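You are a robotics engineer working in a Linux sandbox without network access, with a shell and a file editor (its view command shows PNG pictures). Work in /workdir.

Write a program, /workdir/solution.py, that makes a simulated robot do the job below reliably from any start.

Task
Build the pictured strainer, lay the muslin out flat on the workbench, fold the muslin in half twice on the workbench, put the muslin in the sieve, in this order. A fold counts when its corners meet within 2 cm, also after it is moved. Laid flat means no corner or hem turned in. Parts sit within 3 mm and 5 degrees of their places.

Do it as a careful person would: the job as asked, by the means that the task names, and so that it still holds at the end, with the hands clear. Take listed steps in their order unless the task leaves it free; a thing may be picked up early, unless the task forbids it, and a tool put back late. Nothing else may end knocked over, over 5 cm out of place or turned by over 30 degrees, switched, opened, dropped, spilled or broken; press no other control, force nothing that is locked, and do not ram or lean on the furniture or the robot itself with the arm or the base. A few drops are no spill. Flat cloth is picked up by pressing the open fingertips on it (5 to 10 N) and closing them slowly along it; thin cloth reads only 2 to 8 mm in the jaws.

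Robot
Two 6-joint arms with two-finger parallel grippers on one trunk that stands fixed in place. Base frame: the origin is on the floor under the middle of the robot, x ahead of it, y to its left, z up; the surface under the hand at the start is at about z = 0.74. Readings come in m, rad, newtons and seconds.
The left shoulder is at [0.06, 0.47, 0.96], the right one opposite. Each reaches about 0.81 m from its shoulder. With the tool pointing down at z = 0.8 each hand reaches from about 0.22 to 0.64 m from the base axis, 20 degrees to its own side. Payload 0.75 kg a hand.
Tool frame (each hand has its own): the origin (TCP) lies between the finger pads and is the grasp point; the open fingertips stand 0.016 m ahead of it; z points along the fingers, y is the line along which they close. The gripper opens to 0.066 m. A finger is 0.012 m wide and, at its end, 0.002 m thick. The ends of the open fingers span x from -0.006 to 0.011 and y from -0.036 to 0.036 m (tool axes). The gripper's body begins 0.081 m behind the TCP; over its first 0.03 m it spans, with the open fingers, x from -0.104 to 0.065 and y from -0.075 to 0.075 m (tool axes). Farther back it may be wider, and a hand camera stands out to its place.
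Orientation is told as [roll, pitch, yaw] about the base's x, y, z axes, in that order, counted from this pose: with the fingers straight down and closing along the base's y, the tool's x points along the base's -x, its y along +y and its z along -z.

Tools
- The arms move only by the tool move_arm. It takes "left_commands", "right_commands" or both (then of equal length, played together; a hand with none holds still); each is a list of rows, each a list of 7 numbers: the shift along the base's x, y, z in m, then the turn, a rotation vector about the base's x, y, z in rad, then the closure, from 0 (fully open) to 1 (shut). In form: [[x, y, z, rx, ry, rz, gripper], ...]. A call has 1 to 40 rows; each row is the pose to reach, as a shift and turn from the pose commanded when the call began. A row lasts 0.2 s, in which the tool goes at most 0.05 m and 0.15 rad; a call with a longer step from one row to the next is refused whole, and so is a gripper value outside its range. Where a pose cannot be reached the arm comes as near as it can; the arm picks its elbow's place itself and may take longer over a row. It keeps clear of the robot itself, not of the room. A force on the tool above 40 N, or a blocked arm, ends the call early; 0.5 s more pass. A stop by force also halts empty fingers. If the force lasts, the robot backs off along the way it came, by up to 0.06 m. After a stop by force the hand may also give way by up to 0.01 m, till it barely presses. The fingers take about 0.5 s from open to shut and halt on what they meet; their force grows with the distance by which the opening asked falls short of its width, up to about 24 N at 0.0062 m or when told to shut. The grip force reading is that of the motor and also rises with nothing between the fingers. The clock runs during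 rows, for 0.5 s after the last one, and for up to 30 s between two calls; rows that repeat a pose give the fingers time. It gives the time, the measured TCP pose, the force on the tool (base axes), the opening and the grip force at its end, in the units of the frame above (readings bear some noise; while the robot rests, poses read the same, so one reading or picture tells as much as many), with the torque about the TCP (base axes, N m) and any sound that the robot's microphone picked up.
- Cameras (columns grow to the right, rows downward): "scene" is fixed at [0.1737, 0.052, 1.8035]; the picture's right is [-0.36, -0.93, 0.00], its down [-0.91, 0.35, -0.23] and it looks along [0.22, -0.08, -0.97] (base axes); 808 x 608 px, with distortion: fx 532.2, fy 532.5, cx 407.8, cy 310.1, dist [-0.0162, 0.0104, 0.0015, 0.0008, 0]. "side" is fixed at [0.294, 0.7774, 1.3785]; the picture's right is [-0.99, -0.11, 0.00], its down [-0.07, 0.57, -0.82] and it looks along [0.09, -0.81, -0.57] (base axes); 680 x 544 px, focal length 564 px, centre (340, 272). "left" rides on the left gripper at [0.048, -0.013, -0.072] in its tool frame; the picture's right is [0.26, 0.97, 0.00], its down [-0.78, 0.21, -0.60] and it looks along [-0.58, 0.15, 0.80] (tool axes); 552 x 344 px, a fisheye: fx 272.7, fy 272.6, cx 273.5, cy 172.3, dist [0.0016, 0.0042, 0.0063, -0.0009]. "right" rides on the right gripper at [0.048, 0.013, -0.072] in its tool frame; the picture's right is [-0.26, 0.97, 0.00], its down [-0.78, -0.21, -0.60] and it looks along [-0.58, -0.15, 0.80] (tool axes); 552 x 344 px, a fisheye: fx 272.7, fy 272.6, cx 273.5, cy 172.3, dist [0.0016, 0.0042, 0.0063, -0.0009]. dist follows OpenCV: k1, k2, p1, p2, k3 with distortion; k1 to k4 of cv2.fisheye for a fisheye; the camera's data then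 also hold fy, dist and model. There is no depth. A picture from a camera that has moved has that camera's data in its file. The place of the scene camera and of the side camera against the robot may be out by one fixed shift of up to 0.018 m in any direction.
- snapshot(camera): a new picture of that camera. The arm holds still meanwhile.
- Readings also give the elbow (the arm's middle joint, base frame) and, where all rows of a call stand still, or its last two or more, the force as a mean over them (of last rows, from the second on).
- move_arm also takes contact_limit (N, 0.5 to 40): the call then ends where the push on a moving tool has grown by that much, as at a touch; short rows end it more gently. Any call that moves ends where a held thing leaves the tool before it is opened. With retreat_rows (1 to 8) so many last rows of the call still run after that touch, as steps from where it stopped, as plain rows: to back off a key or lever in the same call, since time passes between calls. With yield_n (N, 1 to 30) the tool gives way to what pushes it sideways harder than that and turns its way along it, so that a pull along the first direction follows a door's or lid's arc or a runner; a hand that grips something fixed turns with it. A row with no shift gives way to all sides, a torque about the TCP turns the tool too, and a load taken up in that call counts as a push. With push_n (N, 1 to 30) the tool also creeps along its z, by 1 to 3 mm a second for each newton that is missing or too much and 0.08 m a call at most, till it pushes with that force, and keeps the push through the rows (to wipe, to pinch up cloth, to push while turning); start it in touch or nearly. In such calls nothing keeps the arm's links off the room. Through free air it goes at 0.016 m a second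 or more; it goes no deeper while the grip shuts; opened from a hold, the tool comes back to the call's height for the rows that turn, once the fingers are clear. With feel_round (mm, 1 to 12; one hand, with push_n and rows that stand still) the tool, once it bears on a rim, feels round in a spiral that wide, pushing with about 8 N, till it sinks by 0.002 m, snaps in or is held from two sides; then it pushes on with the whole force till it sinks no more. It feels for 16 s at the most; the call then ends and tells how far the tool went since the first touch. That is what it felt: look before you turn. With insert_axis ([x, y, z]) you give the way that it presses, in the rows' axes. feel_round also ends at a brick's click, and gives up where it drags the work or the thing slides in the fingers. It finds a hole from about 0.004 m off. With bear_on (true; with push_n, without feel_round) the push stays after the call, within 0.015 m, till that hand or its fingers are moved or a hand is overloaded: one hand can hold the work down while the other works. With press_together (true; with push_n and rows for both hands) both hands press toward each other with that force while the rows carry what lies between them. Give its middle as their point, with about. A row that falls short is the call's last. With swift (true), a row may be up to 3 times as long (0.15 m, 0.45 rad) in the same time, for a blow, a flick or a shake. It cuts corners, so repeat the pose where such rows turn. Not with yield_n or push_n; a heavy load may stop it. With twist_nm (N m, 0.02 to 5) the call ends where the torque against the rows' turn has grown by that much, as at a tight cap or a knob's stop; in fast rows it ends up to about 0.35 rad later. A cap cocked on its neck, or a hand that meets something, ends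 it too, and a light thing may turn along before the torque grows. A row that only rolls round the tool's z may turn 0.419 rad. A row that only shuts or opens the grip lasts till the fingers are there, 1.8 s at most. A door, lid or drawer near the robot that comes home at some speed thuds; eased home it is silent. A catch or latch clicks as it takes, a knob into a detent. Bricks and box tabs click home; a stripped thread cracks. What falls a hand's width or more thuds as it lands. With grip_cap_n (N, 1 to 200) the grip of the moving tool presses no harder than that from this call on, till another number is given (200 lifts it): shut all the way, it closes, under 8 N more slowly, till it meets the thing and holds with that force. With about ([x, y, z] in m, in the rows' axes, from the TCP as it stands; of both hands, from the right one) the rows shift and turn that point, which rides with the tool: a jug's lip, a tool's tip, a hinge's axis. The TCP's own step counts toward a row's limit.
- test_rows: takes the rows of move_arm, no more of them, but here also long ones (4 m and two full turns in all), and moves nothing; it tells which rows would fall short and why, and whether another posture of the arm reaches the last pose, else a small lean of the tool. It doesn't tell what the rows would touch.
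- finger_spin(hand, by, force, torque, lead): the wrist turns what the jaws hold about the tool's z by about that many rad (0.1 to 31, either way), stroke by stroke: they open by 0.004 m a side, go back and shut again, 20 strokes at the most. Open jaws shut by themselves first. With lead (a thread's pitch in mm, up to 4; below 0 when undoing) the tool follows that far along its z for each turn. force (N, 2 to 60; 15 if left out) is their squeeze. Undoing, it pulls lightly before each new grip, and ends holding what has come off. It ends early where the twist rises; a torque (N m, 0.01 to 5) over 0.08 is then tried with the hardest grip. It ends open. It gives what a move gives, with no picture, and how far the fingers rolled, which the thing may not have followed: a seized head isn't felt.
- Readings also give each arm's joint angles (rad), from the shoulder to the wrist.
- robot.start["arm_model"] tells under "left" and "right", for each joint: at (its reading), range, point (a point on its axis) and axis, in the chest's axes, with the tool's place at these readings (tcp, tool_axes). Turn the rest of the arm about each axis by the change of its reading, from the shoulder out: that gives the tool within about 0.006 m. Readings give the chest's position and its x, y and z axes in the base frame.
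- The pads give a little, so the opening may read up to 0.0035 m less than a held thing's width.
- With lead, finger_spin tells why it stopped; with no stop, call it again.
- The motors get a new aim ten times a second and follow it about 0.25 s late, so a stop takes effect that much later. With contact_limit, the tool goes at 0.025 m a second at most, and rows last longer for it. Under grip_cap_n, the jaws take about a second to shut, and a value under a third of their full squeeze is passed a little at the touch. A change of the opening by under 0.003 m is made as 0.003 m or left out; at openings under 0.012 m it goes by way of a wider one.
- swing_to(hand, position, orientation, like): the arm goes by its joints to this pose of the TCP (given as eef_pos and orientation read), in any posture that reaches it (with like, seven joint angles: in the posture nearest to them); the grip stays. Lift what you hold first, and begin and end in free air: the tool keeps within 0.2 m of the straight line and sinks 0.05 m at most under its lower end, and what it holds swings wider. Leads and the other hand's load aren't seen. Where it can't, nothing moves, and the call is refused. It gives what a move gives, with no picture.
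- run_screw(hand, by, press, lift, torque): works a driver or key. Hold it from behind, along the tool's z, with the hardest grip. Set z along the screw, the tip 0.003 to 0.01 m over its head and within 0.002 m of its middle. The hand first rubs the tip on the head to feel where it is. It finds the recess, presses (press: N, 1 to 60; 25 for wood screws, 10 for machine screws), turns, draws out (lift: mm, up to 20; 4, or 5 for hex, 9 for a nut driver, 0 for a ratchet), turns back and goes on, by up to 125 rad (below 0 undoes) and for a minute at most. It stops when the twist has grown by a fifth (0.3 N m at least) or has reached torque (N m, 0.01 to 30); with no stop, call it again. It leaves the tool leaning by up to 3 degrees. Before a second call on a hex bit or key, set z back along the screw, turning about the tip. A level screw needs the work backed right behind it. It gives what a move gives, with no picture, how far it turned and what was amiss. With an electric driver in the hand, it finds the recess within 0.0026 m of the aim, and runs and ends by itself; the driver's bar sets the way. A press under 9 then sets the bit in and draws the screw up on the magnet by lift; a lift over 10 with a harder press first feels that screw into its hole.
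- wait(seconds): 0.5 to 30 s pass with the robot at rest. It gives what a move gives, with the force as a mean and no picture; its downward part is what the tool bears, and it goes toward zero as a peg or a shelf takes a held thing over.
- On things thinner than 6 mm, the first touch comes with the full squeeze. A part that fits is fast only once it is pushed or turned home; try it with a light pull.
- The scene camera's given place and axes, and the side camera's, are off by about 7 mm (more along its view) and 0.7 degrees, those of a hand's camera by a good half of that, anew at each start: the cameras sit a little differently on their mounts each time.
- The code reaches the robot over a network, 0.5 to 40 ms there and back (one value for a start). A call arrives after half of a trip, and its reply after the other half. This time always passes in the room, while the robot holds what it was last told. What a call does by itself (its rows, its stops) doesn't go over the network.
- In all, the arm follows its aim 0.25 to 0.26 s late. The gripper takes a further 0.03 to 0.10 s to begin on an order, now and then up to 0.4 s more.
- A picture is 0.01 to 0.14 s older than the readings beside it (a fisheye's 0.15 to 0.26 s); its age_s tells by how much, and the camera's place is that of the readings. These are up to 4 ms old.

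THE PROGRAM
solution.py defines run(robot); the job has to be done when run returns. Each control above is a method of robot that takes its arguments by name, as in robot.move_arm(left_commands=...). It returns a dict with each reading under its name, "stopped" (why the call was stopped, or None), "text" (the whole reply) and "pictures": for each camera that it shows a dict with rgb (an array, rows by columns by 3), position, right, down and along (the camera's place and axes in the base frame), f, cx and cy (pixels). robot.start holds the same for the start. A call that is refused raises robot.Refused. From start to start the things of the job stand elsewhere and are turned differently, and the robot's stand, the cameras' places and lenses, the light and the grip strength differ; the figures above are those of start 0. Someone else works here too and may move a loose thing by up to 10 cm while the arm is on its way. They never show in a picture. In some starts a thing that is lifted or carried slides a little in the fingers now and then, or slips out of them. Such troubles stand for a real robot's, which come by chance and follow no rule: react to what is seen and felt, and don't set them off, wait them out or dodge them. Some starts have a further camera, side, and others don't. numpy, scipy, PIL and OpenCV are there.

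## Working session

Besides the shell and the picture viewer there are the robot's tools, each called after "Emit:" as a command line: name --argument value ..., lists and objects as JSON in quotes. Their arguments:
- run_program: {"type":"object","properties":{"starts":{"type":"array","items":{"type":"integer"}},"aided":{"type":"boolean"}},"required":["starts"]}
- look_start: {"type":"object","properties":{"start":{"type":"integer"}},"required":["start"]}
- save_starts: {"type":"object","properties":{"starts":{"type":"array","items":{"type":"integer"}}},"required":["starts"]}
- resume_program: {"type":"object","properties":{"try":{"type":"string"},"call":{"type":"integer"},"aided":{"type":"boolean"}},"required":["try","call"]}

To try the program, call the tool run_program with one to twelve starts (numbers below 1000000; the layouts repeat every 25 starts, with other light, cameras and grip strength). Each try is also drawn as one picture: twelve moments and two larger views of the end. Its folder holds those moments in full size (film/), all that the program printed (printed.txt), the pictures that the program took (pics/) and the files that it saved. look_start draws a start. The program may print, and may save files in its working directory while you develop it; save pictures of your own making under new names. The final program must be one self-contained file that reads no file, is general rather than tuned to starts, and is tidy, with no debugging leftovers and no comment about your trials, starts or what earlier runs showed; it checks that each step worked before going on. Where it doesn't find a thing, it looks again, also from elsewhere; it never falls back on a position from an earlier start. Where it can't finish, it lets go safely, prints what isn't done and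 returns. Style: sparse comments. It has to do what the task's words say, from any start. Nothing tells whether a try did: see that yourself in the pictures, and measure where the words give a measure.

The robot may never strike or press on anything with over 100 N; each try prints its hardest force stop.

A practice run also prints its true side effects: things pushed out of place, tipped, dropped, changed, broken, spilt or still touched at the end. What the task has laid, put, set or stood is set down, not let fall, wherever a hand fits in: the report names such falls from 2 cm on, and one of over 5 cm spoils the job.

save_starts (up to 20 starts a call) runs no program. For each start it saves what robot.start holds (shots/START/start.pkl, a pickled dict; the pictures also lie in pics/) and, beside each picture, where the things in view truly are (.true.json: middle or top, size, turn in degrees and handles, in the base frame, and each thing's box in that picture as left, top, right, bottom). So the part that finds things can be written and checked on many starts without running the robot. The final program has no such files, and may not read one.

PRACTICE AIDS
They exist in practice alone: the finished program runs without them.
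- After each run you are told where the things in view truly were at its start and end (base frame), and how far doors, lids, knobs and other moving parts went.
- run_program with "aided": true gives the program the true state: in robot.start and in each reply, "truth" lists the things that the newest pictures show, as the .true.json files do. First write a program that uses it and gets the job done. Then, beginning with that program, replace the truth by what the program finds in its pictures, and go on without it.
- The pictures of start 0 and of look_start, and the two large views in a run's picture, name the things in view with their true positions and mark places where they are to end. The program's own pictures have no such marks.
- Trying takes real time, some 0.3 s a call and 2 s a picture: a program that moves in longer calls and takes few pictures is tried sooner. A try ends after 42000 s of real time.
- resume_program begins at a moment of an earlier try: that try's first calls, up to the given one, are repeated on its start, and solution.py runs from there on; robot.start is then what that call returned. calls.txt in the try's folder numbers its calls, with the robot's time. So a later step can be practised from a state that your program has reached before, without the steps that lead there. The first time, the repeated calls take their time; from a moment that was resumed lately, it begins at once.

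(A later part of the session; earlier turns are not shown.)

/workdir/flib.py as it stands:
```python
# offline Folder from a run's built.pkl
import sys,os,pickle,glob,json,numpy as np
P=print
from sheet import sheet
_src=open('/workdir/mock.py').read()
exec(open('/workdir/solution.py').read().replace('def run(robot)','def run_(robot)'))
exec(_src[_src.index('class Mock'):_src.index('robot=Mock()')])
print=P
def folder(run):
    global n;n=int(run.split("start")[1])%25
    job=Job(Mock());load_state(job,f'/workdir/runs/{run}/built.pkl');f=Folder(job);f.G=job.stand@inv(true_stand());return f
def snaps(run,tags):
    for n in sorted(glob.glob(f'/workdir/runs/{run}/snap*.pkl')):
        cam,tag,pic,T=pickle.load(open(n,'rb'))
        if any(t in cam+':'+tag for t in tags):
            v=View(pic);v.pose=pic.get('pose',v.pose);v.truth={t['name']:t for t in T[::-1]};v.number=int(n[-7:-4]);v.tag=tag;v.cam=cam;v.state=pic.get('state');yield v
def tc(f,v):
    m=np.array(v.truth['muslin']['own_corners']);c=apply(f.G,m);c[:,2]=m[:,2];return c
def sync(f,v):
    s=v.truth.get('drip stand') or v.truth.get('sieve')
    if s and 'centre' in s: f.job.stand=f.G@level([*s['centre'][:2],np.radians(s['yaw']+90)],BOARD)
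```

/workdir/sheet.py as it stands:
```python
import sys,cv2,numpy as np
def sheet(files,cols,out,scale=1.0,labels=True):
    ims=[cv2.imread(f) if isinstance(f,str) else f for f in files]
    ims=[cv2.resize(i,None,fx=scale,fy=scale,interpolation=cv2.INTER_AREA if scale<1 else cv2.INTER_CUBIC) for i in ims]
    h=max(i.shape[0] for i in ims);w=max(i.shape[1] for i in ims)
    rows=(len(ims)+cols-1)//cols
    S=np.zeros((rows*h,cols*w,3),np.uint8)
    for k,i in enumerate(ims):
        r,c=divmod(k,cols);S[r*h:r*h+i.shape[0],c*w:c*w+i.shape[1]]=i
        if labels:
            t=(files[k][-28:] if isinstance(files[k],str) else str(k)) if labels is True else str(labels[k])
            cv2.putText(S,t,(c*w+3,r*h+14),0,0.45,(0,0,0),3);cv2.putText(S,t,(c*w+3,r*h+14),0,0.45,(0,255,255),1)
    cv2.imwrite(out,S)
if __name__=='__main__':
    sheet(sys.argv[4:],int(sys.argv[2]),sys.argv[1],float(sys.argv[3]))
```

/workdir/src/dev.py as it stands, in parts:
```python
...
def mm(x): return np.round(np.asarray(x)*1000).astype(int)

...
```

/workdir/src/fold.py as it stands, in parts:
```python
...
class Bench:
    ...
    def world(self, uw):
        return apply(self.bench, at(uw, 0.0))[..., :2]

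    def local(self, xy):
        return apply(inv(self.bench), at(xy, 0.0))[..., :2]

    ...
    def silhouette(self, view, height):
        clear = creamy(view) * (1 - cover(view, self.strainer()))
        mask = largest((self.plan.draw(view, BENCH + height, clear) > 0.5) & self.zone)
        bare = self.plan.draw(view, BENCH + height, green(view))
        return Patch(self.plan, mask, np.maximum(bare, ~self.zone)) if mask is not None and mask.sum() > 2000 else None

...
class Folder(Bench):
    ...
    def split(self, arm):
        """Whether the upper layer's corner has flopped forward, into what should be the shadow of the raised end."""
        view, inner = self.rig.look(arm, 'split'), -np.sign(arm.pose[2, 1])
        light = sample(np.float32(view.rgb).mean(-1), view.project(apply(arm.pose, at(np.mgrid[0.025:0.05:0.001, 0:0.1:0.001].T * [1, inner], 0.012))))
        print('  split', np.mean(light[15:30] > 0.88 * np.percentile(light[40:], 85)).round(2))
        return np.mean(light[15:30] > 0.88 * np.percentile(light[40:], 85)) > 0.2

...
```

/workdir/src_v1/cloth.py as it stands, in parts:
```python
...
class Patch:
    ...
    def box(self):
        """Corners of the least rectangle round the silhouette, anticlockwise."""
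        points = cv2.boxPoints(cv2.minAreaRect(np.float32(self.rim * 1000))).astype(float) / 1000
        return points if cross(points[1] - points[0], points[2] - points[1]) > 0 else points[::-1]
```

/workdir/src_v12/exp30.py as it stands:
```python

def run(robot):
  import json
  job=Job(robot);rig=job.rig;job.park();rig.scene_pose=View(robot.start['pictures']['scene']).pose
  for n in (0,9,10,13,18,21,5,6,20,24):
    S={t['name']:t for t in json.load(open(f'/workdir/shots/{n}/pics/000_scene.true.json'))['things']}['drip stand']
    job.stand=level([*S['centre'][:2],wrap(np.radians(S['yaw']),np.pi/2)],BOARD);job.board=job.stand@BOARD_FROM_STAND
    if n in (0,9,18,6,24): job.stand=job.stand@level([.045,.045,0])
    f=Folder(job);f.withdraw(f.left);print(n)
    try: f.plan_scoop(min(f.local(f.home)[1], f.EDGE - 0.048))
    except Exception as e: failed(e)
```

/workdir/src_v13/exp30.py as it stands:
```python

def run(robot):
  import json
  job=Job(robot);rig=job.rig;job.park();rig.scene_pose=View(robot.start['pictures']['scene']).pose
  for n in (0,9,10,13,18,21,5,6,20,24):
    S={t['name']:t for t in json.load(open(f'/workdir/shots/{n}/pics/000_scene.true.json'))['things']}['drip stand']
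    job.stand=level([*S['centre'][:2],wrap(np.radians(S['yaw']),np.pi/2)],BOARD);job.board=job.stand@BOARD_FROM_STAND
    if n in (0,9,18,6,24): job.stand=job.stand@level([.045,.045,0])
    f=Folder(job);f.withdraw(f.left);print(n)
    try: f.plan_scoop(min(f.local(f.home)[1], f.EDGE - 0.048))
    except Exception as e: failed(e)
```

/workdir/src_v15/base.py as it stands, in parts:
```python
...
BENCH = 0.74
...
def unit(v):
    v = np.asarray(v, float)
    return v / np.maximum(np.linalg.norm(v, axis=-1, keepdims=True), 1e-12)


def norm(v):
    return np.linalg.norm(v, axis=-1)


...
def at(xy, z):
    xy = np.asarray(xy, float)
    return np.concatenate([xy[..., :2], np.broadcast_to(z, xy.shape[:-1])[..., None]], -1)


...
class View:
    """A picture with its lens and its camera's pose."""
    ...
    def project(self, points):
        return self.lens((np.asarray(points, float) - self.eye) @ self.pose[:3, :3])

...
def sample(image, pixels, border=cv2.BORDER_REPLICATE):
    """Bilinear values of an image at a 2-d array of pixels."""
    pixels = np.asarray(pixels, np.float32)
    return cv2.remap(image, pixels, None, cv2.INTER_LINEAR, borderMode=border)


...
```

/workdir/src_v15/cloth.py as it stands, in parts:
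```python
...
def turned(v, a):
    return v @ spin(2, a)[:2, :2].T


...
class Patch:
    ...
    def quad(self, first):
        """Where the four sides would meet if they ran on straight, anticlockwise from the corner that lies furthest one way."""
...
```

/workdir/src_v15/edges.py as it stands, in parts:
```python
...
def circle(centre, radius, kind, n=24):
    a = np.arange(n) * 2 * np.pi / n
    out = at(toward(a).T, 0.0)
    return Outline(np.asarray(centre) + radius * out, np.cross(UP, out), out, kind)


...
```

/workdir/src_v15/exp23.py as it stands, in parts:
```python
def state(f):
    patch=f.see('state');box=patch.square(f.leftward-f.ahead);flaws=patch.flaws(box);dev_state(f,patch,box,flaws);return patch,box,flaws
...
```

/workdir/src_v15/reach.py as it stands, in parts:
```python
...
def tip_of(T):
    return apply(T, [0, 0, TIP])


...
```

```bash
cd /workdir && cat > t97.py <<'E'
import re
from flib import *
def nums(s): return [int(x) for x in re.findall(r'-?\d+',s)]
def load(run,n):
    cam,tag,pic,T=pickle.load(open(f'runs/{run}/snap{n:03d}.pkl','rb'));v=View(pic);v.pose=pic.get('pose',v.pose);v.truth={t['name']:t for t in T[::-1]};v.tag=tag;v.state=pic.get('state');return v
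R=[]
for d in sorted(glob.glob('runs/0[78]*_start*')):
    if d[5:8] not in ('077','078','079','083'): continue
    run=d[5:];L=[l.strip() for l in open(d+'/log.txt')]
    if not any(l.startswith('FOLD2') for l in L): continue
    try: f=folder(run)
    except Exception as e: print(run,e);continue
    for s in L:
        if s.startswith('RAW1'): r1=nums(s[4:])
        if s.startswith('FOLD2'):
            f2=nums(s[5:]);ab=np.array(f2[3:9]).reshape(3,2)@np.array([[1,1],[-1,1]])/2**.5
            v=next(x for x in (load(run,r1[-1]+k) for k in range(1,9)) if x.tag=='folded')
            if d[5:8]!='079': sync(f,v)
            p=f.silhouette(v,.005);box=p.quad(f.leftward-f.ahead);c=tc(f,load(run,r1[-1]));loc=f.local(c[:,:2]);o=np.argsort(-loc[:,1])
            def bottom(pair,off): a,b=pair;return a if norm(loc[b]-loc[a]-np.array(off)/1000)<norm(loc[a]-loc[b]-np.array(off)/1000) else b
            l0,l3=c[bottom(o[:2],r1[1:3]),:2],c[bottom(o[2:],r1[3:5]),:2];al=unit(box[2]-box[3]);aw=turned(al,np.pi/2)
            def far(t,sg): s=(p.rim-t)@al*sg;return ((p.rim-t)@aw)[(s>.008)&(s<.03)].max()
            row=[far(l0,1)*1000,r1[1],ab[0,1],far(l3,-1)*1000,r1[3],ab[1,1]-ab[2,1]];R.append(row);print(run,np.round(row).astype(int),f2[-3])
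R=np.array(R);R=R[np.abs(R[:,5])<30]
for k in 0,3:
    for cols in [k],[k+1],[k,k+1]:
        A=np.c_[R[:,cols]-np.where(np.array(cols)%3==0,136,0),np.ones(len(R))];x=np.linalg.lstsq(A,R[:,k+2],rcond=None)[0];print(k,cols,x.round(2),'sd',R[:,k+2].std().round(1),'->',(A@x-R[:,k+2]).std().round(1))
E
python3 t97.py 2>&1 | tail -45
```

```text
077_start50 [131  18   4 135  10  46] 74
077_start51 [116 -14 -19 110 -21  -6] 27
077_start52 [125   7  -1 121   3  -2] 6
077_start54 [120   1 -16 118   0   0] 28
077_start56 [121  -9 -21 122  -4  -8] 36
077_start57 [128 -10  -2 137   7  16] 24
077_start59 [116 -34 -29 137  16  18] 38
077_start60 [125  -7  -2 130   2   4] 9
077_start62 [134   9   3 130  -6  -2] 7
077_start66 [133  25  16 106   0 -23] 45
078_start100 [139  23  13 131   1   4] 13
078_start101 [123  -7   0 127 -10  46] 59
078_start103 [121  -1  -1 131   5   7] 15
078_start106 [139  15  14 131  -7   1] 16
078_start109 [129  10   1 126   3  -1] 9
078_start113 [128  -5   1 131  23   3] 3
078_start115 [129  13   1 131   6  -1] 4
078_start119 [124  -3  -5 123  -8  -3] 8
078_start120 [135   8  15 134   4   5] 18
078_start122 [120  -9  -7 127   8  10] 17
079_start113 [134  11   4 122  -4  -1] 7
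079_start27 [127   0   0 138   3   6] 23
079_start30 [130  -7  -1 136   1   6] 12
079_start36 [119 -20 -16 139  23  22] 29
079_start39 [124 -10  -4 131  11  17] 20
079_start52 [127  10  12 116  -7  -6] 19
079_start54 [127 -12  -4 139  10   7] 16
083_start127 [135   2   3 135   8   1] 12
083_start132 [117 -18 -20 123   7   8] 29
083_start133 [124  -7 -11 123  -9  -5] 16
083_start139 [123  -6   1 129  -5   4] 29
083_start142 [120  -4 -11 129   8   8] 19
083_start146 [135   4   4 131  -3   6] 14
083_start148 [129   7   7 124  -2  -4] 10
0 [0] [ 1.47 11.37] sd 10.9 -> 5.7
0 [1] [ 0.74 -1.58] sd 10.9 -> 5.9
0 [0, 1] [0.87 0.4  6.18] sd 10.9 -> 4.7
3 [3] [0.84 9.74] sd 8.5 -> 5.3
3 [4] [0.61 1.5 ] sd 8.5 -> 6.5
3 [3, 4] [0.67 0.26 7.71] sd 8.5 -> 4.9
```

```bash
cd /workdir && cat > t98.py <<'E'
# first land close-up (plan) + scene half view for given run:raw1 number
from flib import *
ims=[];lab=[]
for arg in sys.argv[1:]:
    run,n=arg.split(':');n=int(n);f=folder(run);vs=[v for v in snaps(run,[':half',':land']) if v.number<n]
    h=[v for v in vs if v.tag=='half'][-1];l=[v for v in vs if v.number>h.number and v.cam=='left'][0]
    c=tc(f,h);low=c[np.argsort(c[:,2])[:2]];p=low[np.argmax(low[:,1])];a,b=f.local(p[:2])
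    for v in h,l:
        u,w=np.mgrid[a+.07:a-.04:-.0004,b+.04:b-.07:-.0004];im=sample(v.rgb,v.project(at(f.world(np.stack([u,w],-1)),BENCH+.002)))[...,::-1].copy()
        cv2.circle(im,(100,175),3,(0,0,255),-1);ims.append(im);lab.append(f'{run[9:]} {v.number} z{mm(p[2]-BENCH)}')
sheet(ims,6,'v/a.png',1,lab)
E
python3 t98.py 083_start139:129 083_start142:112 083_start137:122 083_start137:158 083_start132:113 083_start133:133 078_start103:110 083_start135:170 083_start148:144
```

```text
(no output)
```

View /workdir/v/a.png

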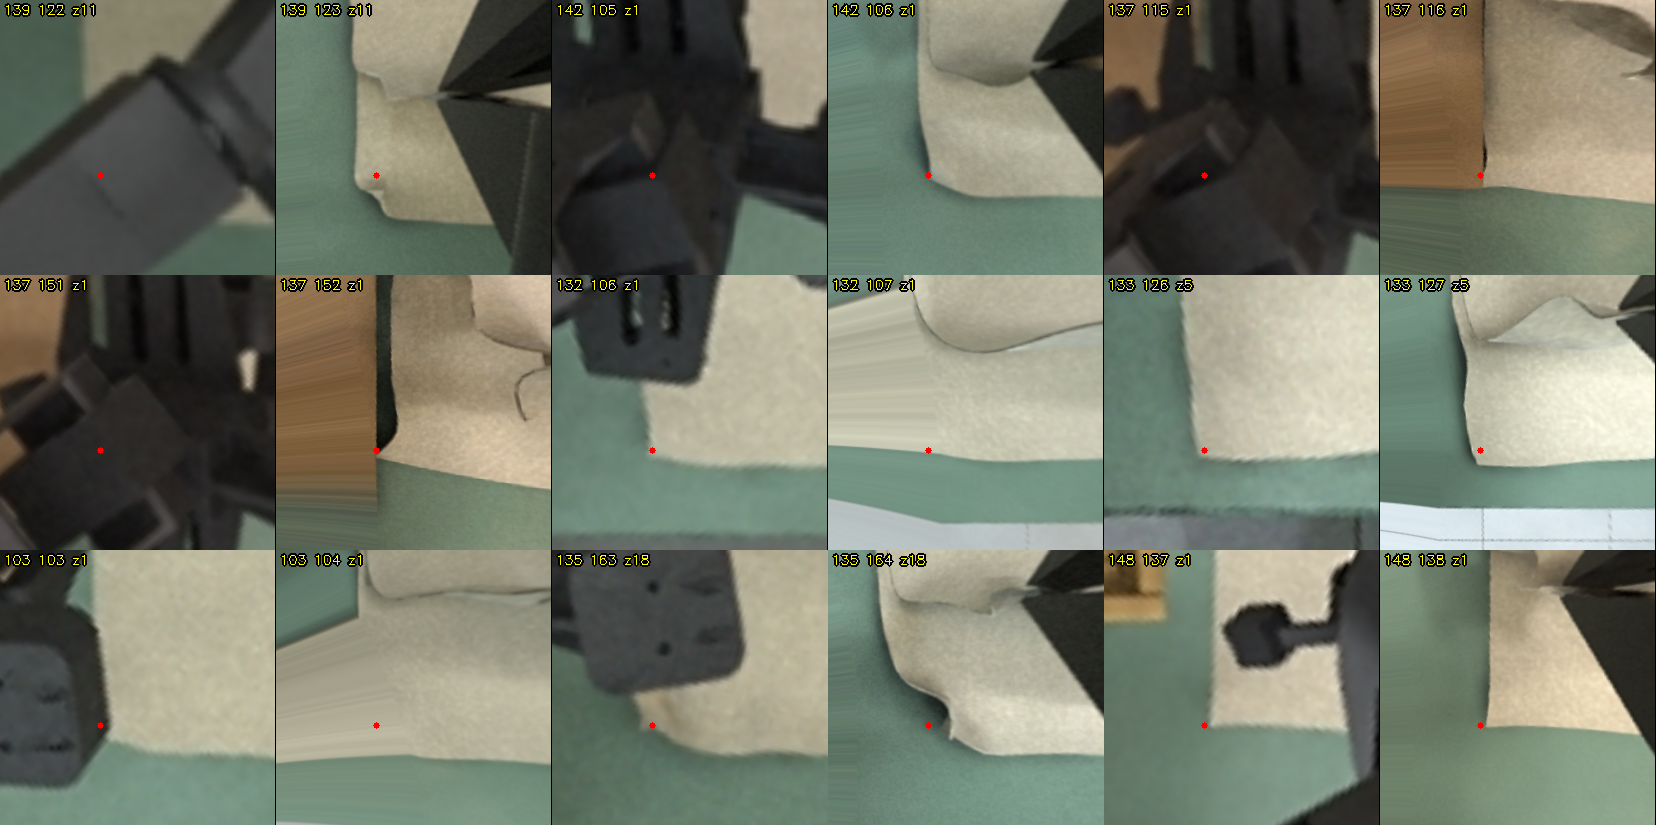

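```bash
cd /workdir && for r in 077_start60 078_start120 078_start106 083_start133 083_start142 083_start148; do echo "== $r"; grep -E "^FOLD2|low|scooped|left behind|^BACK|^UP|^DOWN|^END|in sieve" runs/$r/log.txt | sed -n '/FOLD2/,$p' | tr -s ' ' | sed -E 's/\[ /[/g'; done
```

```text
== 077_start60
FOLD2 448 [-19 -119] [-3 0] [1 -4] [0 -9] z [1 3 11 11] gap 9 13 # 133
 low [-13 -19 -18] tips [-13 -18 -19] [-23 -18 -12] [-25 -18 -3] [-29 -20 -2]
 scooped 3.7 [-5 3 -1] [8 3 -17] [12 1 -18] [13 0 -18] # 138
 left behind 0.0 0.93
UP 492 [-17 -48] [-1 6] [1 5] [2 3] z [365 386 388 389] gap 6 24 # 140
DOWN 500 [144 213] [-11 10] [-13 8] [-15 8] z [152 168 171 172] gap 17 26 # 143
END 505 [-54 34] [-14 11] [-16 10] [-18 9] z [144 148 154 156] gap 20 23 # 144
 in sieve (np.float64(1.1), np.int64(0))
== 078_start120
FOLD2 501 [-9 -110] [6 15] [0 5] [0 -2] z [5 2 5 7] gap 18 19 # 162
 low [-9 -31 -25] tips [-24 -18 -3] [-15 -5 -1] [-24 -14 -3] [-25 -19 5]
 scooped 2.0 [-1 4 -26] [-17 4 -35] [-2 3 -33] [3 1 -28] # 167
 left behind 0.0 0.72
UP 536 [-8 -42] [5 19] [3 5] [2 -2] z [396 388 398 399] gap 21 24 # 169
DOWN 544 [135 232] [18 14] [3 2] [-5 -2] z [175 169 179 178] gap 28 30 # 172
END 549 [-62 56] [22 6] [2 1] [-3 -3] z [146 144 146 145] gap 26 26 # 173
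 in sieve (np.float64(1.05), np.int64(0))
== 078_start106
FOLD2 590 [13 -96] [14 6] [1 1] [3 -2] z [1 1 12 14] gap 16 19 # 144
 low [-10 -35 -24] tips [-23 -22 -11] [-9 -18 -3] [-25 -17 3] [-25 -21 7]
 scooped 4.7 [3 4 -30] [-13 4 -28] [2 -2 -35] [2 -3 -33] # 149
 left behind 0.01 0.69
UP 626 [12 -59] [7 -2] [6 4] [7 1] z [375 359 375 376] gap 7 18 # 151
DOWN 634 [200 243] [18 -3] [3 -1] [1 -6] z [183 177 188 187] gap 18 20 # 154
END 640 [-76 63] [18 -3] [3 1] [1 -7] z [144 145 151 154] gap 18 20 # 155
 in sieve (np.float64(1.07), np.int64(0))
== 083_start133
FOLD2 682 [17 -95] [-9 -7] [-3 -15] [-2 -9] z [3 1 5 17] gap 16 18 # 160
 low [-12 -33 -22] tips [-17 -16 -1] [-27 -26 -5] [-24 -28 3] [-24 -20 14]
 scooped 2.5 [-13 1 -27] [2 1 -27] [2 -1 -20] [-2 -3 -30] # 165
 left behind 0.0 0.56
UP 718 [5 -37] [-6 -6] [-6 -11] [-1 -2] z [371 384 381 382] gap 13 16 # 167
DOWN 726 [219 253] [-15 -2] [-17 -7] [-12 -2] z [175 178 175 184] gap 18 18 # 170
END 731 [-43 63] [-16 -1] [-19 -11] [-16 -5] z [147 144 146 156] gap 22 22 # 171
 in sieve (np.float64(1.06), np.int64(0))
== 083_start142
FOLD2 466 [-17 -99] [-5 -10] [-7 -3] [-2 -19] z [1 5 6 9] gap 19 21 # 139
 low [-8 -38 -26] tips [-7 -11 -8] [-21 -18 -3] [-21 -9 3] [-22 -26 7]
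 scooped 2.3 [-19 4 -36] [-5 0 -34] [-8 2 -42] [-1 -1 -29] # 144
 left behind 0.87 0.0
BACK 515 [6 -1] [-11 -11] [-10 -4] [-10 -20] z [1 5 5 8] gap 22 24 # 146
 low [-5 -41 -21] tips [-2 -17 -7] [-25 -23 -4] [-24 -15 1] [-26 -30 8]
 scooped 2.1 [-18 24 -24] [-3 0 -34] [-6 1 -40] [1 -2 -27] # 152
 left behind 0.9 0.0
BACK 574 [5 -5] [-13 -13] [-11 -7] [-13 -25] z [1 6 5 7] gap 28 28 # 154
 low [-7 -39 -24] tips [-1 -13 -9] [-23 -21 -7] [-24 -16 -4] [-25 -31 2]
 scooped 2.1 [-16 22 -27] [-1 3 -33] [-2 0 -38] [5 -1 -23] # 159
 left behind 0.84 0.0
BACK 622 [-5 6] [-13 -10] [-11 -7] [-13 -26] z [1 6 6 10] gap 29 30 # 161
 low [-5 -39 -24] tips [-5 -14 -8] [-26 -20 -2] [-24 -16 3] [-24 -35 6]
 scooped 2.1 [-25 7 -26] [1 1 -34] [2 0 -36] [7 -1 -21] # 166
 left behind 0.18 0.74
UP 654 [-99 -32] [89 -4] [91 2] [85 -18] z [160 392 391 391] gap 91 249 # 168
DOWN 662 [174 63] [-34 163] [-29 166] [-44 154] z [93 179 183 171] gap 168 191 # 171
END 668 [-17 -118] [-40 177] [-42 179] [-50 162] z [92 149 150 153] gap 184 193 # 172
 in sieve (np.float64(1.2), np.int64(202))
== 083_start148
FOLD2 612 [-21 -105] [0 10] [-2 9] [5 7] z [1 1 1 9] gap 10 12 # 171
 low [-7 -42 -25] tips [-19 -34 -21] [-32 -16 -9] [-33 -14 -9] [-31 -18 4]
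 scooped 7.5 [10 9 -24] [5 5 -45] [5 3 -46] [1 -2 -42] # 176
BACK 659 [-15 -25] [3 10] [3 10] [7 3] z [1 1 2 9] gap 10 11 # 177
 low [-8 -42 -24] tips [-23 -25 -15] [-27 -11 -8] [-26 -11 -6] [-25 -17 6]
 scooped 2.7 [0 6 -37] [-6 6 -46] [-6 6 -47] [-5 1 -40] # 183
 left behind 0.04 0.53
UP 692 [-11 -53] [4 9] [5 10] [8 4] z [394 394 393 390] gap 12 12 # 185
DOWN 700 [136 233] [3 4] [6 3] [4 -6] z [181 185 186 184] gap 9 9 # 188
END 705 [-70 63] [8 8] [11 7] [10 -3] z [144 144 146 152] gap 13 14 # 189
 in sieve (np.float64(1.08), np.int64(0))
```

```bash
cd /workdir && cat > t99.py <<'E'
import re
from flib import *
def nums(s): return [int(x) for x in re.findall(r'-?\d+',s)]
def load(run,n):
    cam,tag,pic,T=pickle.load(open(f'runs/{run}/snap{n:03d}.pkl','rb'));v=View(pic);v.pose=pic.get('pose',v.pose);v.truth={t['name']:t for t in T[::-1]};v.tag=tag;v.state=pic.get('state');v.cam=cam;return v
R=[]
for d in sorted(glob.glob('runs/0[78]*_start*')):
    if d[5:8] not in ('077','078','079','083'): continue
    run=d[5:];L=[l.strip() for l in open(d+'/log.txt')]
    if not any(l.startswith('RAW1') for l in L): continue
    f=folder(run)
    for s in L:
        if s.startswith('half'): h=nums(s)
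        if s.startswith('state'): stn=nums(s)[-1]
        if s.startswith('RAW1'):
            r1=nums(s[4:])
            try: v=next(x for x in (load(run,r1[-1]+k) for k in range(1,9)) if x.tag=='folded')
            except Exception: continue
            if d[5:8]!='079': sync(f,v)
            p=f.silhouette(v,.005);box=p.quad(f.leftward-f.ahead);hv=load(run,h[-1]);ch=tc(f,hv);low=np.argsort(ch[:,2])[:2];low=low[np.argsort(-ch[low,1])]
            c=tc(f,load(run,r1[-1]));al=unit(box[2]-box[3]);aw=turned(al,np.pi/2);held=load(run,r1[-1]-1);first=load(run,h[-1]+1);cs=tc(f,load(run,stn))
            pv=[x for x in (load(run,k) for k in range(stn+1,h[-1])) if x.tag=='pinched']
            for k,(name,sg) in enumerate((('left',1),('right',-1))):
                t=c[low[k],:2];q=(p.rim-t)@al*sg;W=((p.rim-t)@aw)[(q>.008)&(q<.03)].max()
                th,tl=tip_of(hv.state[name]['pose']),tip_of(held.state[name]['pose']);tp=tip_of(pv[-1].state[name]['pose'])
                hang=(th-ch[low[k]])[:2]@aw+th[2]-BENCH;inset=(tl-tc(f,held)[low[k]])[:2]@aw
                R.append([int(d[5:8]),k,*(np.array([W,hang,inset,tl[2]-BENCH,norm((tp-cs[low[k]])[:2]),(tc(f,first)[low[k]]-ch[low[k]])[:2]@aw,(c[low[k]]-tc(f,first)[low[k]])[:2]@aw])*1000)])
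R=np.array(R);np.save('v/R.npy',R)
for k in 0,1:
    S=R[R[:,1]==k];print(k,len(S),'mean',S[:,2:].mean(0).round(1),'sd',S[:,2:].std(0).round(1))
    for cols in [4],[3],[6],[3,4],[6,4],[3,4,5],[3,4,5,6]:
        A=np.c_[S[:,cols]-S[:,cols].mean(0),np.ones(len(S))];x=np.linalg.lstsq(A,S[:,2],rcond=None)[0];print('  ',cols,x.round(2),(A@x-S[:,2]).std().round(1))
E
python3 t99.py 2>&1 | tail -20
```

```text
0 53 mean [126.4 253.7  16.2  12.1 243.7   0.2  -2.7] sd [ 7.2 14.5  5.8  3.7  7.2  1.8  7.3]
   [4] [  0.7 126.4] 5.9
   [3] [  0.11 126.4 ] 7.0
   [6] [  0.26 126.4 ] 6.9
   [3, 4] [  0.09   0.68 126.4 ] 5.8
   [6, 4] [  0.11   0.66 126.4 ] 5.9
   [3, 4, 5] [  0.09   0.65  -0.13 126.4 ] 5.8
   [3, 4, 5, 6] [  0.09   0.64  -0.1    0.08 126.4 ] 5.7
1 53 mean [127.6 254.9  16.6  12.3 245.7  -0.8  -5.8] sd [ 7.6 15.2  5.7  0.9  6.9  2.3  7.9]
   [4] [  0.66 127.62] 6.6
   [3] [  0.14 127.62] 7.3
   [6] [  0.03 127.62] 7.6
   [3, 4] [  0.19   0.76 127.62] 6.0
   [6, 4] [  0.23   0.75 127.62] 6.5
   [3, 4, 5] [  0.19   0.71   1.33 127.62] 5.9
   [3, 4, 5, 6] [  0.18   0.75   1.13   0.09 127.62] 5.9
```

```bash
cd /workdir && cat t93.py | head -30; timeout 500 python3 t93.py 2>&1 | tail -50 | cut -c1-120
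```

```text
from flib import *
import re
rows=[]
for r in sorted(glob.glob('/workdir/runs/'+sys.argv[1]+'_*')):
    L=open(r+'/log.txt').read()
    for m in re.finditer(r'pinch B(\d) r([\d.]+) t(\d+).*# (\d+)\n  raised',L):
        g=re.search(r'(RAW2.*gap (\d+)(?:.|\n)*?(?:FOLD2.*gap (\d+)|DONE)|pinch B|FAIL)',L[m.end():])
        vs=[v for v in snaps(os.path.basename(r),['right:raised']) if int(m[4])<v.number<int(m[4])+6]
        if len(vs)>1: rows.append((int(g[3] or g[2] or 999),g[2],r,m[2],m[3],vs[1]))
for gap,raw,r,w,t,v in sorted(rows,key=lambda x:x[0]):
    T=v.state['right']['pose'];s=-np.sign(T[2,1])
    grid=np.mgrid[0.025:0.055:0.001,0:0.1:0.001].T
    px=v.project(apply(T,at(grid*[1,s],0.012)))
    light=sample(np.float32(v.rgb).mean(-1),px);ref=np.percentile(light[40:],85)
    print(r.split('start')[1],w,raw,gap,s,round(ref),(100*light[:60].reshape(12,-1).mean(1)/ref).astype(int),(light[14:30]>.85*ref).mean().round(2))
print(px[[14,14,30,30],[0,-1,0,-1]].round())
Traceback (most recent call last):
  File "/workdir/t93.py", line 4, in <module>
    for r in sorted(glob.glob('/workdir/runs/'+sys.argv[1]+'_*')):
                                               ~~~~~~~~^^^
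IndexError: list index out of range
```

```bash
cd /workdir && cat src/reach.py; sed -n '/^class Rig/,$p' src/arm.py
```

```text
# The hand as boxes in the tool's frame: fingers, knuckles, rail, both camera mounts and wrist.
HAND_BOXES = np.array([[[-0.011, -0.024, -0.025], [0.011, 0.024, -0.005]], [[-0.022, -0.05, -0.081], [0.022, 0.05, -0.03]],
                       [[-0.037, -0.075, -0.115], [0.037, 0.075, -0.081]], [[0.0, -0.028, -0.1], [0.066, 0.028, -0.06]],
                       [[-0.108, -0.03, -0.14], [0.0, 0.03, -0.078]], [[-0.04, -0.045, -0.24], [0.04, 0.045, -0.115]]])
HAND_PLAY = np.array([0, 0, 0, 0, 0.013, 0.003])
HAND_CORNERS = np.array([[box[i, 0], box[j, 1], box[k, 2]] for box in HAND_BOXES for i in (0, 1) for j in (0, 1) for k in (0, 1)])


def tilted(yaw, tilt):
    """Orientations with the fingers turned by yaw about the vertical and then swung out by the level vector tilt."""
    yaw, tilt = np.atleast_1d(yaw), np.atleast_2d(tilt)
    return rot(at(tilt[:, ::-1] * [1, -1], 0.0)) @ rot(yaw[:, None] * UP) @ DOWN


def yaw_and_tilt(T):
    tilt = unit(T[:2, 2]) * np.arccos(np.clip(-T[2, 2], -1, 1))
    return heading(DOWN @ tilted(0.0, tilt)[0].T @ -T[:3, 0]), tilt


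def tip_of(T):
    return apply(T, [0, 0, TIP])


def rocked(T, e, angle):
    """T turned about its fingertips so that the finger on the side of e goes down."""
    R = rot(angle * np.cross(UP, e)) @ T[:3, :3]
    return frame(R, tip_of(T) - TIP * R[:, 2])


def span_at(height):
    """How far out from the shoulder the wrist gets at a height above it."""
    steep = HIGH[1] + KINK - 0.02
    drop = UPPER * np.cos(steep) - height
    hanging = UPPER * np.sin(steep) + np.sqrt(np.maximum(FORE ** 2 - drop ** 2, 0))
    return np.where(drop > 0.04, hanging, np.sqrt(np.maximum(0.596 ** 2 - height ** 2, 0)))


def gap_to(T, points):
    local = apply(inv(T), points[norm(points - T[:3, 3]) < 0.3])[:, None]
    beyond = np.maximum(HAND_BOXES[:, 0] - local, local - HAND_BOXES[:, 1])
    return (norm(np.maximum(beyond, 0)) + np.minimum(beyond.max(-1), 0) - HAND_PLAY).min(initial=1.0)


def clearance(T, points):
    """How far a hand stays from the bench, from the robot's own stand and from some points."""
    x, _, z = apply(T, HAND_CORNERS[8:]).T
    return min(gap_to(T, points), z.min() - BENCH + 0.004, np.maximum(x - 0.172, z - 0.89).min())


def forearms_gap(arms, poses):
    lines = [np.linspace(*arm.chain(arm.ik(T))[0][1:], 9) for arm, T in zip(arms, poses)]
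    return min(gap_to(poses[0], lines[1]) - 0.04, gap_to(poses[1], lines[0]) - 0.04, norm(lines[0][:, None] - lines[1]).min() - 0.08)


def hand_gaps(first, second):
    """For all pairs of two hands' poses, the widest gap that a plane between them leaves."""
    line = second[0, :3, 3] - first[0, :3, 3]
    if norm(line[:2]) > 0.4:
        return np.ones((len(first), len(second)))
    turn, rise = (a.ravel() for a in np.meshgrid(heading(line) + np.arange(-0.9, 1, 0.3), np.arange(-0.9, 1, 0.225)))
    normals = at((toward(turn) * np.cos(rise)).T, np.sin(rise))
    a, b = (np.float32((HAND_CORNERS @ T[:, :3, :3].transpose(0, 2, 1) + T[:, None, :3, 3]) @ normals.T) for T in (first, second))
    return (b.min(1)[None] - a.max(1)[:, None]).max(-1)


class Wish:
    """A place for the fingertips with the yaw and tilt that would suit best.

    With level the closing line stays level; work gives the poses that the hand will take there, which must be free too."""

    def __init__(self, tip, yaw, tilt, level=False, last=None, turns=(-1.2, 1.2), flip=False, work=lambda T: [T]):
        self.tip, self.yaw, self.tilt = tip, yaw, np.asarray(tilt, float)
        self.level, self.last, self.turns, self.flip, self.work = level, last, turns, flip, work


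class Hands:
    """Leads the fingertips along paths, turning and leaning the hands as reach and obstacles demand."""

    def __init__(self, rig, obstacles):
        self.rig, self.obstacles = rig, obstacles

    def options(self, arm, wish):
        """Poses for a wish with their costs and shortfalls, the cheapest first."""
        bearing, tilt = arm.bearing(wish.tip), wish.tilt
        yaw = np.clip(wish.yaw, bearing - 2.65, bearing + 2.65)
        step = 0.1 if wish.level else 0.2
        yaws = yaw + step * np.arange(round(wish.turns[0] / step), round(wish.turns[1] / step) + 1)
        yaws = np.r_[yaws, [bearing] * int(yaws[0] < bearing < yaws[-1]), *[yaws + a for a in (-np.pi, np.pi) if wish.flip]]
        yaws = yaws[np.abs(yaws - bearing) < 2.7]
        if wish.level:
            yaws, leans = (g.ravel() for g in np.meshgrid(yaws, np.arange(-0.95, 0.96, 0.05)))
            tilts = toward(yaws).T * leans[:, None]
        else:
            tilts = [lean * toward(bearing + np.arange(-1.2, 1.21, 0.2)).T for lean in np.arange(0.1, 1.7, 0.1)]
            tilts += [tilt + r * toward(np.arange(8) * np.pi / 4).T for r in (0.1, 0.25)]
            tilts = np.vstack([tilt, [0, 0], *tilts] + ([wish.last[1]] if wish.last else []))
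            yaws, tilts = np.repeat(yaws, len(tilts)), np.tile(tilts, (len(yaws), 1))
        R = tilted(yaws, tilts)
        pads = wish.tip - TIP * R[:, :, 2] + 0.005 * np.abs(R[:, 2, :1]) * UP
        wrist = pads - R @ (PAD + [0, 0, HAND]) - arm.shoulder
        short = np.maximum(norm(wrist[:, :2]) - np.minimum(span_at(wrist[:, 2] - 0.035 * wish.level), span_at(wrist[:, 2]) - 0.012 * wish.level), 0)
        pads -= short[:, None] * at(unit(wrist[:, :2]), 0.0)
        cost = np.abs(wrap(yaws - yaw, np.pi)) + 0.6 * (np.abs(yaws - yaw) > np.pi / 2) + norm(tilts - tilt) + 100 * short + arm.awkward(R, pads)
        if wish.last:
            cost += 0.5 * np.abs(yaws - wish.last[0]) + 0.7 * norm(tilts - wish.last[1])
        best = np.argsort(cost)[:400]
        poses = np.tile(np.eye(4), (len(best), 1, 1))
        poses[:, :3, :3], poses[:, :3, 3] = R[best], pads[best]
        return cost[best], poses, short[best]

    def stances(self, wishes, strict=False):
        """Poses for one or both hands that keep clear of things and of each other."""
        arms = self.rig.arms
        costs, poses, shorts = zip(*(self.options(arm, wishes[arm]) if arm in wishes else (np.zeros(1), arm.pose[None], np.zeros(1)) for arm in arms))
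        gaps = hand_gaps(*poses)
        total, rooms = costs[0][:, None] + costs[1] + 200 * np.maximum(0.014 - gaps, 0), {}
        while True:
            pair = np.unravel_index(np.argmin(total), total.shape)
            chosen = [poses[0][pair[0]], poses[1][pair[1]]]
            if not np.isfinite(total[pair]):
                raise Failure('a place is out of reach')
            fresh = [k for k, arm in enumerate(arms) if arm in wishes and (arm, pair[k]) not in rooms]
            for k in fresh:
                work = wishes[arms[k]].work(chosen[k])
                room = rooms[arms[k], pair[k]] = min(min(clearance(T, self.obstacles), float(arms[k].reaches(T))) for T in work)
                cost = 40 * max(0.012 - room, 0) + 300 * max(0.004 - room, 0) + 2 * (room <= 0) if arms[k].reaches(chosen[k]) else np.inf
                (total.T if k else total)[pair[k]] += cost
            if not fresh:
                if pair in rooms or len(rooms) > 900:
                    break
                rooms[pair] = forearms_gap(arms, chosen)
                total[pair] += 200 * max(0.012 - rooms[pair], 0)
        if strict and (gaps[pair] < 0.007 or any(shorts[k][pair[k]] > 0.003 or rooms.get((arm, pair[k]), 1) < 0.001 for k, arm in enumerate(arms))):
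            raise Failure('a place is out of reach')
        return {arm: T for arm, T in zip(arms, chosen) if arm in wishes}

    def route(self, routes):
        """Each route lists places for the fingertips and ends in a pose; gives poses in which the hands turn evenly on the way."""
        places = {arm: np.array([arm.tip, *way, tip_of(T)]) for arm, (way, T) in routes.items()}
        marks = np.r_[0, np.cumsum(np.max([norm(np.diff(p, axis=0)) for p in places.values()], 0) + 1e-6)]
        times = np.concatenate([[0]] + [np.linspace(a, b, int(np.ceil((b - a) / 0.04)) + 1)[1:] for a, b in zip(marks, marks[1:])])
        steps = [{arm: arm.pose for arm in routes}] + [{arm: T for arm, (_, T) in routes.items()}] * (len(times) - 1)

        def attitude(arm, T):
            yaw, tilt = yaw_and_tilt(T)
            return np.r_[arm.bearing(T[:3, 3]) + wrap(yaw - arm.bearing(T[:3, 3])), tilt]

        def swept(A, B):
            return [between(A, B, t) for t in (0, 0.35, 0.7)]

        def wish(arm, i, neighbour, careful):
            first, final, last = (attitude(arm, steps[k][arm]) for k in (0, -1, neighbour))
            now = first + np.clip(1.4 * times[i] / marks[-1] - 0.15, 0, 1) * (final - first)
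            now += 0.6 * careful * (last - now)
            return Wish(np.array([np.interp(times[i], marks, c) for c in places[arm].T]), now[0], now[1:], last=(last[0], last[1:]),
                        work=lambda T: swept(T, steps[neighbour][arm]) if careful else [T])

        inner = range(1, len(times) - 1)
        for i in inner:
            steps[i] = self.stances({arm: wish(arm, i, i - 1, False) for arm in routes})
        for side in (1, -1):
            for i in inner[::-side]:
                tight = {arm: min(clearance(T, self.obstacles) for T in swept(steps[i][arm], steps[i + side][arm])) < 0.002 for arm in routes}
                if any(tight.values()):
                    steps[i] = self.stances({arm: wish(arm, i, i + side, tight[arm]) for arm in routes})
        return {arm: [step[arm] for step in steps[1:]] for arm in routes}

    def travel(self, routes, step=0.04, **options):
        return self.rig.move(self.route(routes), step, **options)
class Rig:
    """Moves the arms and takes pictures."""

    def __init__(self, robot):
        self.robot = robot
        self.left, self.right = self.arms = Arm('left', robot.start), Arm('right', robot.start)
        self.scene_pose, self.halted = None, False

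    def other(self, arm):
        return self.left if arm is self.right else self.right

    def take(self, reply):
        for arm in self.arms:
            arm.read(reply)
        return reply

    def play(self, plans, grips=None, forces=None, gain=0.8, **options):
        """Plays one pose a row for each arm in plans; grips and forces give its closures and pushes by row."""
        grips, forces = grips or {}, forces or {}
        aims = {arm: arm.commands(poses, forces.get(arm)) for arm, poses in plans.items()}
        starts = {arm: arm.q for arm in plans}
        reply = self.send({arm: list(zip(aims[arm][0], grips.get(arm, [arm.grip] * len(plans[arm])))) for arm in plans}, **options)
        for arm, (_, goal, drag) in aims.items():
            free = gain and arm not in forces and not self.halted
            if free and arm.synced:
                arm.learn(starts[arm], goal, drag, gain)
            arm.drag = np.where(drag == 0, arm.drag, drag)
            if free and not arm.synced and np.all(drag[:3] != 0):
                arm.guess_aim(1.0)
        return reply

    def send(self, rows, dogged=False, swift=False):
        """Commands rows of pose and closure. It goes on after a row that falls short, and when dogged after a stop too."""
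        done, count, stops, overreach = 0, len(next(iter(rows.values()))), 0, 0.0
        while done < count:
            part, owners = {arm: [(arm.aim, arm.grip)] for arm in rows}, []
            for i in range(done, count):
                steps = [apart(part[arm][-1][0], rows[arm][i][0]) for arm in rows]
                n = int(np.ceil(max(max(d / 0.049, w / 0.147, 1e-3) for d, w in steps) / (3 if swift else 1)))
                if len(owners) + n > 40:
                    break
                for arm, way in part.items():
                    way += [(between(way[-1][0], rows[arm][i][0], j / n), rows[arm][i][1]) for j in range(1, n + 1)]
                owners += [i] * n
            commands = {arm.name + '_commands': [arm.row(*row) for row in way[1:]] for arm, way in part.items()}
            reply = self.take(self.robot.move_arm(**commands, **({'swift': True} if swift else {})))
            short = [arm for arm in rows if arm.name + ' hand out of reach' in reply['text']]
            self.halted = bool(reply['stopped'] or short)
            row = self.halted and re.search(r'row (\d+)', reply['stopped'] or reply['text'].split('out of reach')[1])
            last = min(int(row[1]), len(owners)) if row else len(owners)
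            for arm, way in part.items():
                arm.aim, arm.grip = way[last]
                if reply['stopped'] or arm in short:
                    arm.guess_aim(0.0 if reply['stopped'] else 0.5, overreach)
            done, stops = owners[last - 1] + 1, stops + bool(reply['stopped'])
            overreach = min(overreach + 0.004 * ('is stretched' in reply['text']), 0.012)
            if stops > 8 * dogged:
                break
        return reply

    def allows(self, arm, poses):
        """Whether the robot would follow these poses, which it doesn't where it comes too near itself."""
        rows = [arm.row(T, arm.grip) for T in arm.commands(poses)[0]]
        return 'would fall short' not in self.robot.test_rows(**{arm.name + '_commands': rows})['text']

    def swing(self, arm, T):
        """Goes to a pose by an absolute command, so that the commanded pose is known again."""
        aim = arm.commands([T])[0][0]
        q = arm.ik(T) * [-arm.side, 1, 1, -arm.side, 1, -arm.side]
        angles = Rotation.from_matrix(aim[:3, :3] @ DOWN).as_euler('xyz')
        self.take(self.robot.swing_to(hand=arm.name, position=aim[:3, 3].tolist(), orientation=angles.tolist(),
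                                      like=np.insert(q, 2, 0.0).tolist()))
        arm.aim, arm.synced = aim, True

    def press(self, goals, newtons, rows=3):
        """Pushes straight down with hands that bear on something at about these poses."""
        forces = -UP * np.linspace(0, newtons, rows + 1)[1:, None]
        return self.play({arm: [T] * rows for arm, T in goals.items()}, forces={arm: forces for arm in goals})

    def move(self, paths, step=0.04, grip=None, rest=0, **options):
        """Leads each arm in paths through its poses; the arms pass them together and ease into the last."""
        paths = {arm: [arm.pose, *poses] for arm, poses in paths.items()}
        count = len(next(iter(paths.values())))
        spans = [max(max(d / step, w / max(0.125, 3 * step - 0.02), 1e-6) for d, w in (apart(*p[i:i + 2]) for p in paths.values()))
                 for i in range(count - 1)]
        marks = np.r_[0, np.cumsum(spans)]
        ease = [e for e in (0.5, 0.12) if e < 0.7 * marks[-1] and e * step > 0.002]
        top = marks[-1] - (ease[0] if ease else 0)
        times = [*np.linspace(0, top, int(np.ceil(top)) + 1)[1:], *(marks[-1] - np.array([*ease[1:], 0] if ease else []))]
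        times += [marks[-1]] * rest
        index = np.clip(np.searchsorted(marks, times) - 1, 0, count - 2)
        plans = {arm: [between(p[i], p[i + 1], (t - marks[i]) / spans[i]) for i, t in zip(index, times)]
                 for arm, p in paths.items()}
        return self.play(plans, None if grip is None else {arm: [grip] * len(times) for arm in plans}, **options)

    def go(self, arm, *poses, **options):
        return self.move({arm: poses}, **options)

    def ease_down(self, arm, goal):
        """Comes down to a pose so that every joint arrives turning as it would on the further way down."""
        q = arm.ik(goal, arm.q)
        turn = arm.ik(shifted(goal, -0.012 * UP), q) - q
        turn += np.where(turn < -1e-4, -0.007, 0.007)
        return self.play({arm: [arm.fk(q - turn * t) for t in (1, 1, 1, 0.8, 0.6, 0.4, 0.25, 0.13, 0.05, 0)]}, gain=0.55)

    def settle(self, goals, within=0.001, tries=3):
        """Corrects what is left between the hands and their goals."""
        for _ in range(tries):
            off = {arm: [T] for arm, T in goals.items() if apart(arm.pose, T)[0] > within or apart(arm.pose, T)[1] > 12 * within}
            if not off:
                break
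            self.move(off)

    def jaws(self, widths, rows=1, **options):
        """Opens or shuts hands to these widths, evenly over so many rows."""
        ramps = {arm: np.linspace(arm.grip, np.clip(1 - w / GAPE, 0, 1), rows + 1)[1:] for arm, w in widths.items()}
        return self.send({arm: [(arm.aim, g) for g in ramp] for arm, ramp in ramps.items()}, **options)

    def wait(self, seconds):
        return self.take(self.robot.wait(seconds=seconds))

    def look(self, arm=None):
        """A picture from a hand's camera or the scene camera, with the camera's calibrated pose."""
        name = arm.name if arm else 'scene'
        view = View(self.robot.snapshot(camera=name)['pictures'][name])
        if arm:
            view.pose = arm.pose @ arm.mount
        elif self.scene_pose is not None:
            view.pose = self.scene_pose
        return view
```

```bash
cd /workdir && timeout 560 python3 t93.py '0[78][3789]' 2>&1 | sed -E 's/ -?1.0 [0-9]+ \[.*\]//' | head -45 | paste - - - 
```

```text
Traceback (most recent call last):	  File "/workdir/t93.py", line 5, in <module>	    L=open(r+'/log.txt').read()
```

```bash
cd /workdir && cat smoke.py && cat src/exp30.py
```

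```text
# runs the cloth pipeline on recorded pictures (by tag) with mock kinematics, to catch exceptions
from flib import *
import random,traceback,collections
os.makedirs('/tmp/mock_start0',exist_ok=True);os.chdir('/tmp/mock_start0')
run=sys.argv[1];f=folder(run);pool=collections.defaultdict(list)
for r in sys.argv[1:]:
    for v in snaps(r,[':']): pool[v.cam,v.tag].append(v);pool[v.cam,None].append(v)
cnt=collections.Counter()
def look(self,arm=None,tag=''):
    cam=arm.name if arm else 'scene';tag=tag or sys._getframe(1).f_code.co_name;fr=sys._getframe(2)
    if tag=='folded' and fr.f_locals['size'][0]<.2: tag='fold2'
    L=pool[cam,tag] or pool[cam,{'folded':'strip'}.get(tag)] or pool[cam,None];v=L[cnt[cam,tag]%len(L)];cnt[cam,tag]+=1;LOG.append(1)
    if isinstance(v.truth,dict): v.truth=list(v.truth.values())
    note_truth(v.truth);return v
Rig.look=look;side=lambda *a:0;Rig.allows=lambda *a:True
OUT=[];print=lambda *a:OUT.append(' '.join(map(str,a)))
import flib;flib.print=print;flib.side=side;flib.save_state=lambda *a:0
job=f.job;job.calibrate=job.park;flib.Job=lambda r:job;Builder.legs=Builder.sieve=lambda s:None
if os.environ.get('DO'):
    job.park();f.withdraw()
    try: exec(os.environ['DO'])
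    except Exception: traceback.print_exc()
else: run_(job.rig.robot)
P(' '.join(o.split()[0] if not o.startswith(('FAIL','  SLIP')) and not os.environ.get('V') else '\n'+o[:300] for o in OUT))


def run(robot):
    global BOTH_LAYERS
    depth=(0.044,0.052)[start_no()%2]
    BOTH_LAYERS=[Pinch(-0.004,d,0.0007,12.0,least=0.0017) for d in (depth,depth+0.006)]
    job=Job(robot);quick(job);f=Folder(job);save_state(job,'built.pkl');print('built',round(job.rig.clock),depth);DEV['limit']=job.rig.clock+330
    f.withdraw();first=[]
    try:
        while job.rig.clock<DEV['limit']:
            try:
                corners,box=f.flatten(first);first=FOR_STRIP
                f.first_fold(corners,box);f.second_fold();dev_tips(f,'fold2');first=FOR_PACKET
            except Slip as s:
                f.tolerance+=.001;f.put_down()
    except Exception as e: failed(e)
    print('DONE',round(job.rig.clock))
```

```bash
cd /workdir && for r in 078 079 083; do timeout 180 python3 t93.py $r 2>&1 | head -n -1 | sed -E 's/ -?1.0 [0-9]+ \[.*\]//' | paste - - - -; done; ls states | tr '\n' ' '
```

```text
113 2.2 26 3 0.55	115 2.2 10 4 0.0	119 2.9 15 8 0.17	109 3.0 19 9 0.0
100 3.1 23 13 0.0	103 2.0 16 15 0.86	106 4.9 16 16 0.0	122 2.0 60 17 0.0
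120 3.1 13 18 0.0	116 2.4 32 32 0.0	101 2.3 51 59 0.72	104 9.2 None 999 0.08
104 1.9 None 999 0.02	116 8.1 None 999 0.0	[[287.  71.]	 [263. -17.]
 [336.  61.]			
113 2.4 78 7 0.38	30 2.2 60 12 0.19	54 2.4 19 16 0.29	52 3.0 19 19 0.5
39 2.3 25 20 0.19	27 2.3 21 23 0.36	104 2.4 29 29 0.26	36 2.3 34 29 0.34
104 8.8 None 999 0.0	116 10.0 None 999 0.03	[[287.  71.]	 [263. -17.]
 [336.  61.]			
148 3.6 17 10 0.0	127 3.0 6 12 0.0	146 1.9 19 14 0.29	133 3.0 24 16 0.0
135 2.0 18 18 0.03	142 2.1 26 19 0.55	132 1.9 24 29 0.29	139 5.3 75 29 0.0
130 3.4 59 59 0.0	136 8.0 None 999 0.11	143 9.2 None 999 0.97	[[292.  51.]
 [267. -37.]	 [341.  40.]		
0.pkl 1.pkl 104.pkl 11.pkl 113.pkl 116.pkl 119.pkl 14.pkl 16.pkl 2.pkl 20.pkl 22.pkl 27.pkl 3.pkl 30.pkl 36.pkl 39.pkl 47.pkl 5.pkl 52.pkl 54.pkl 63.pkl 7.pkl 72.pkl 9.pkl 97.pkl 
```

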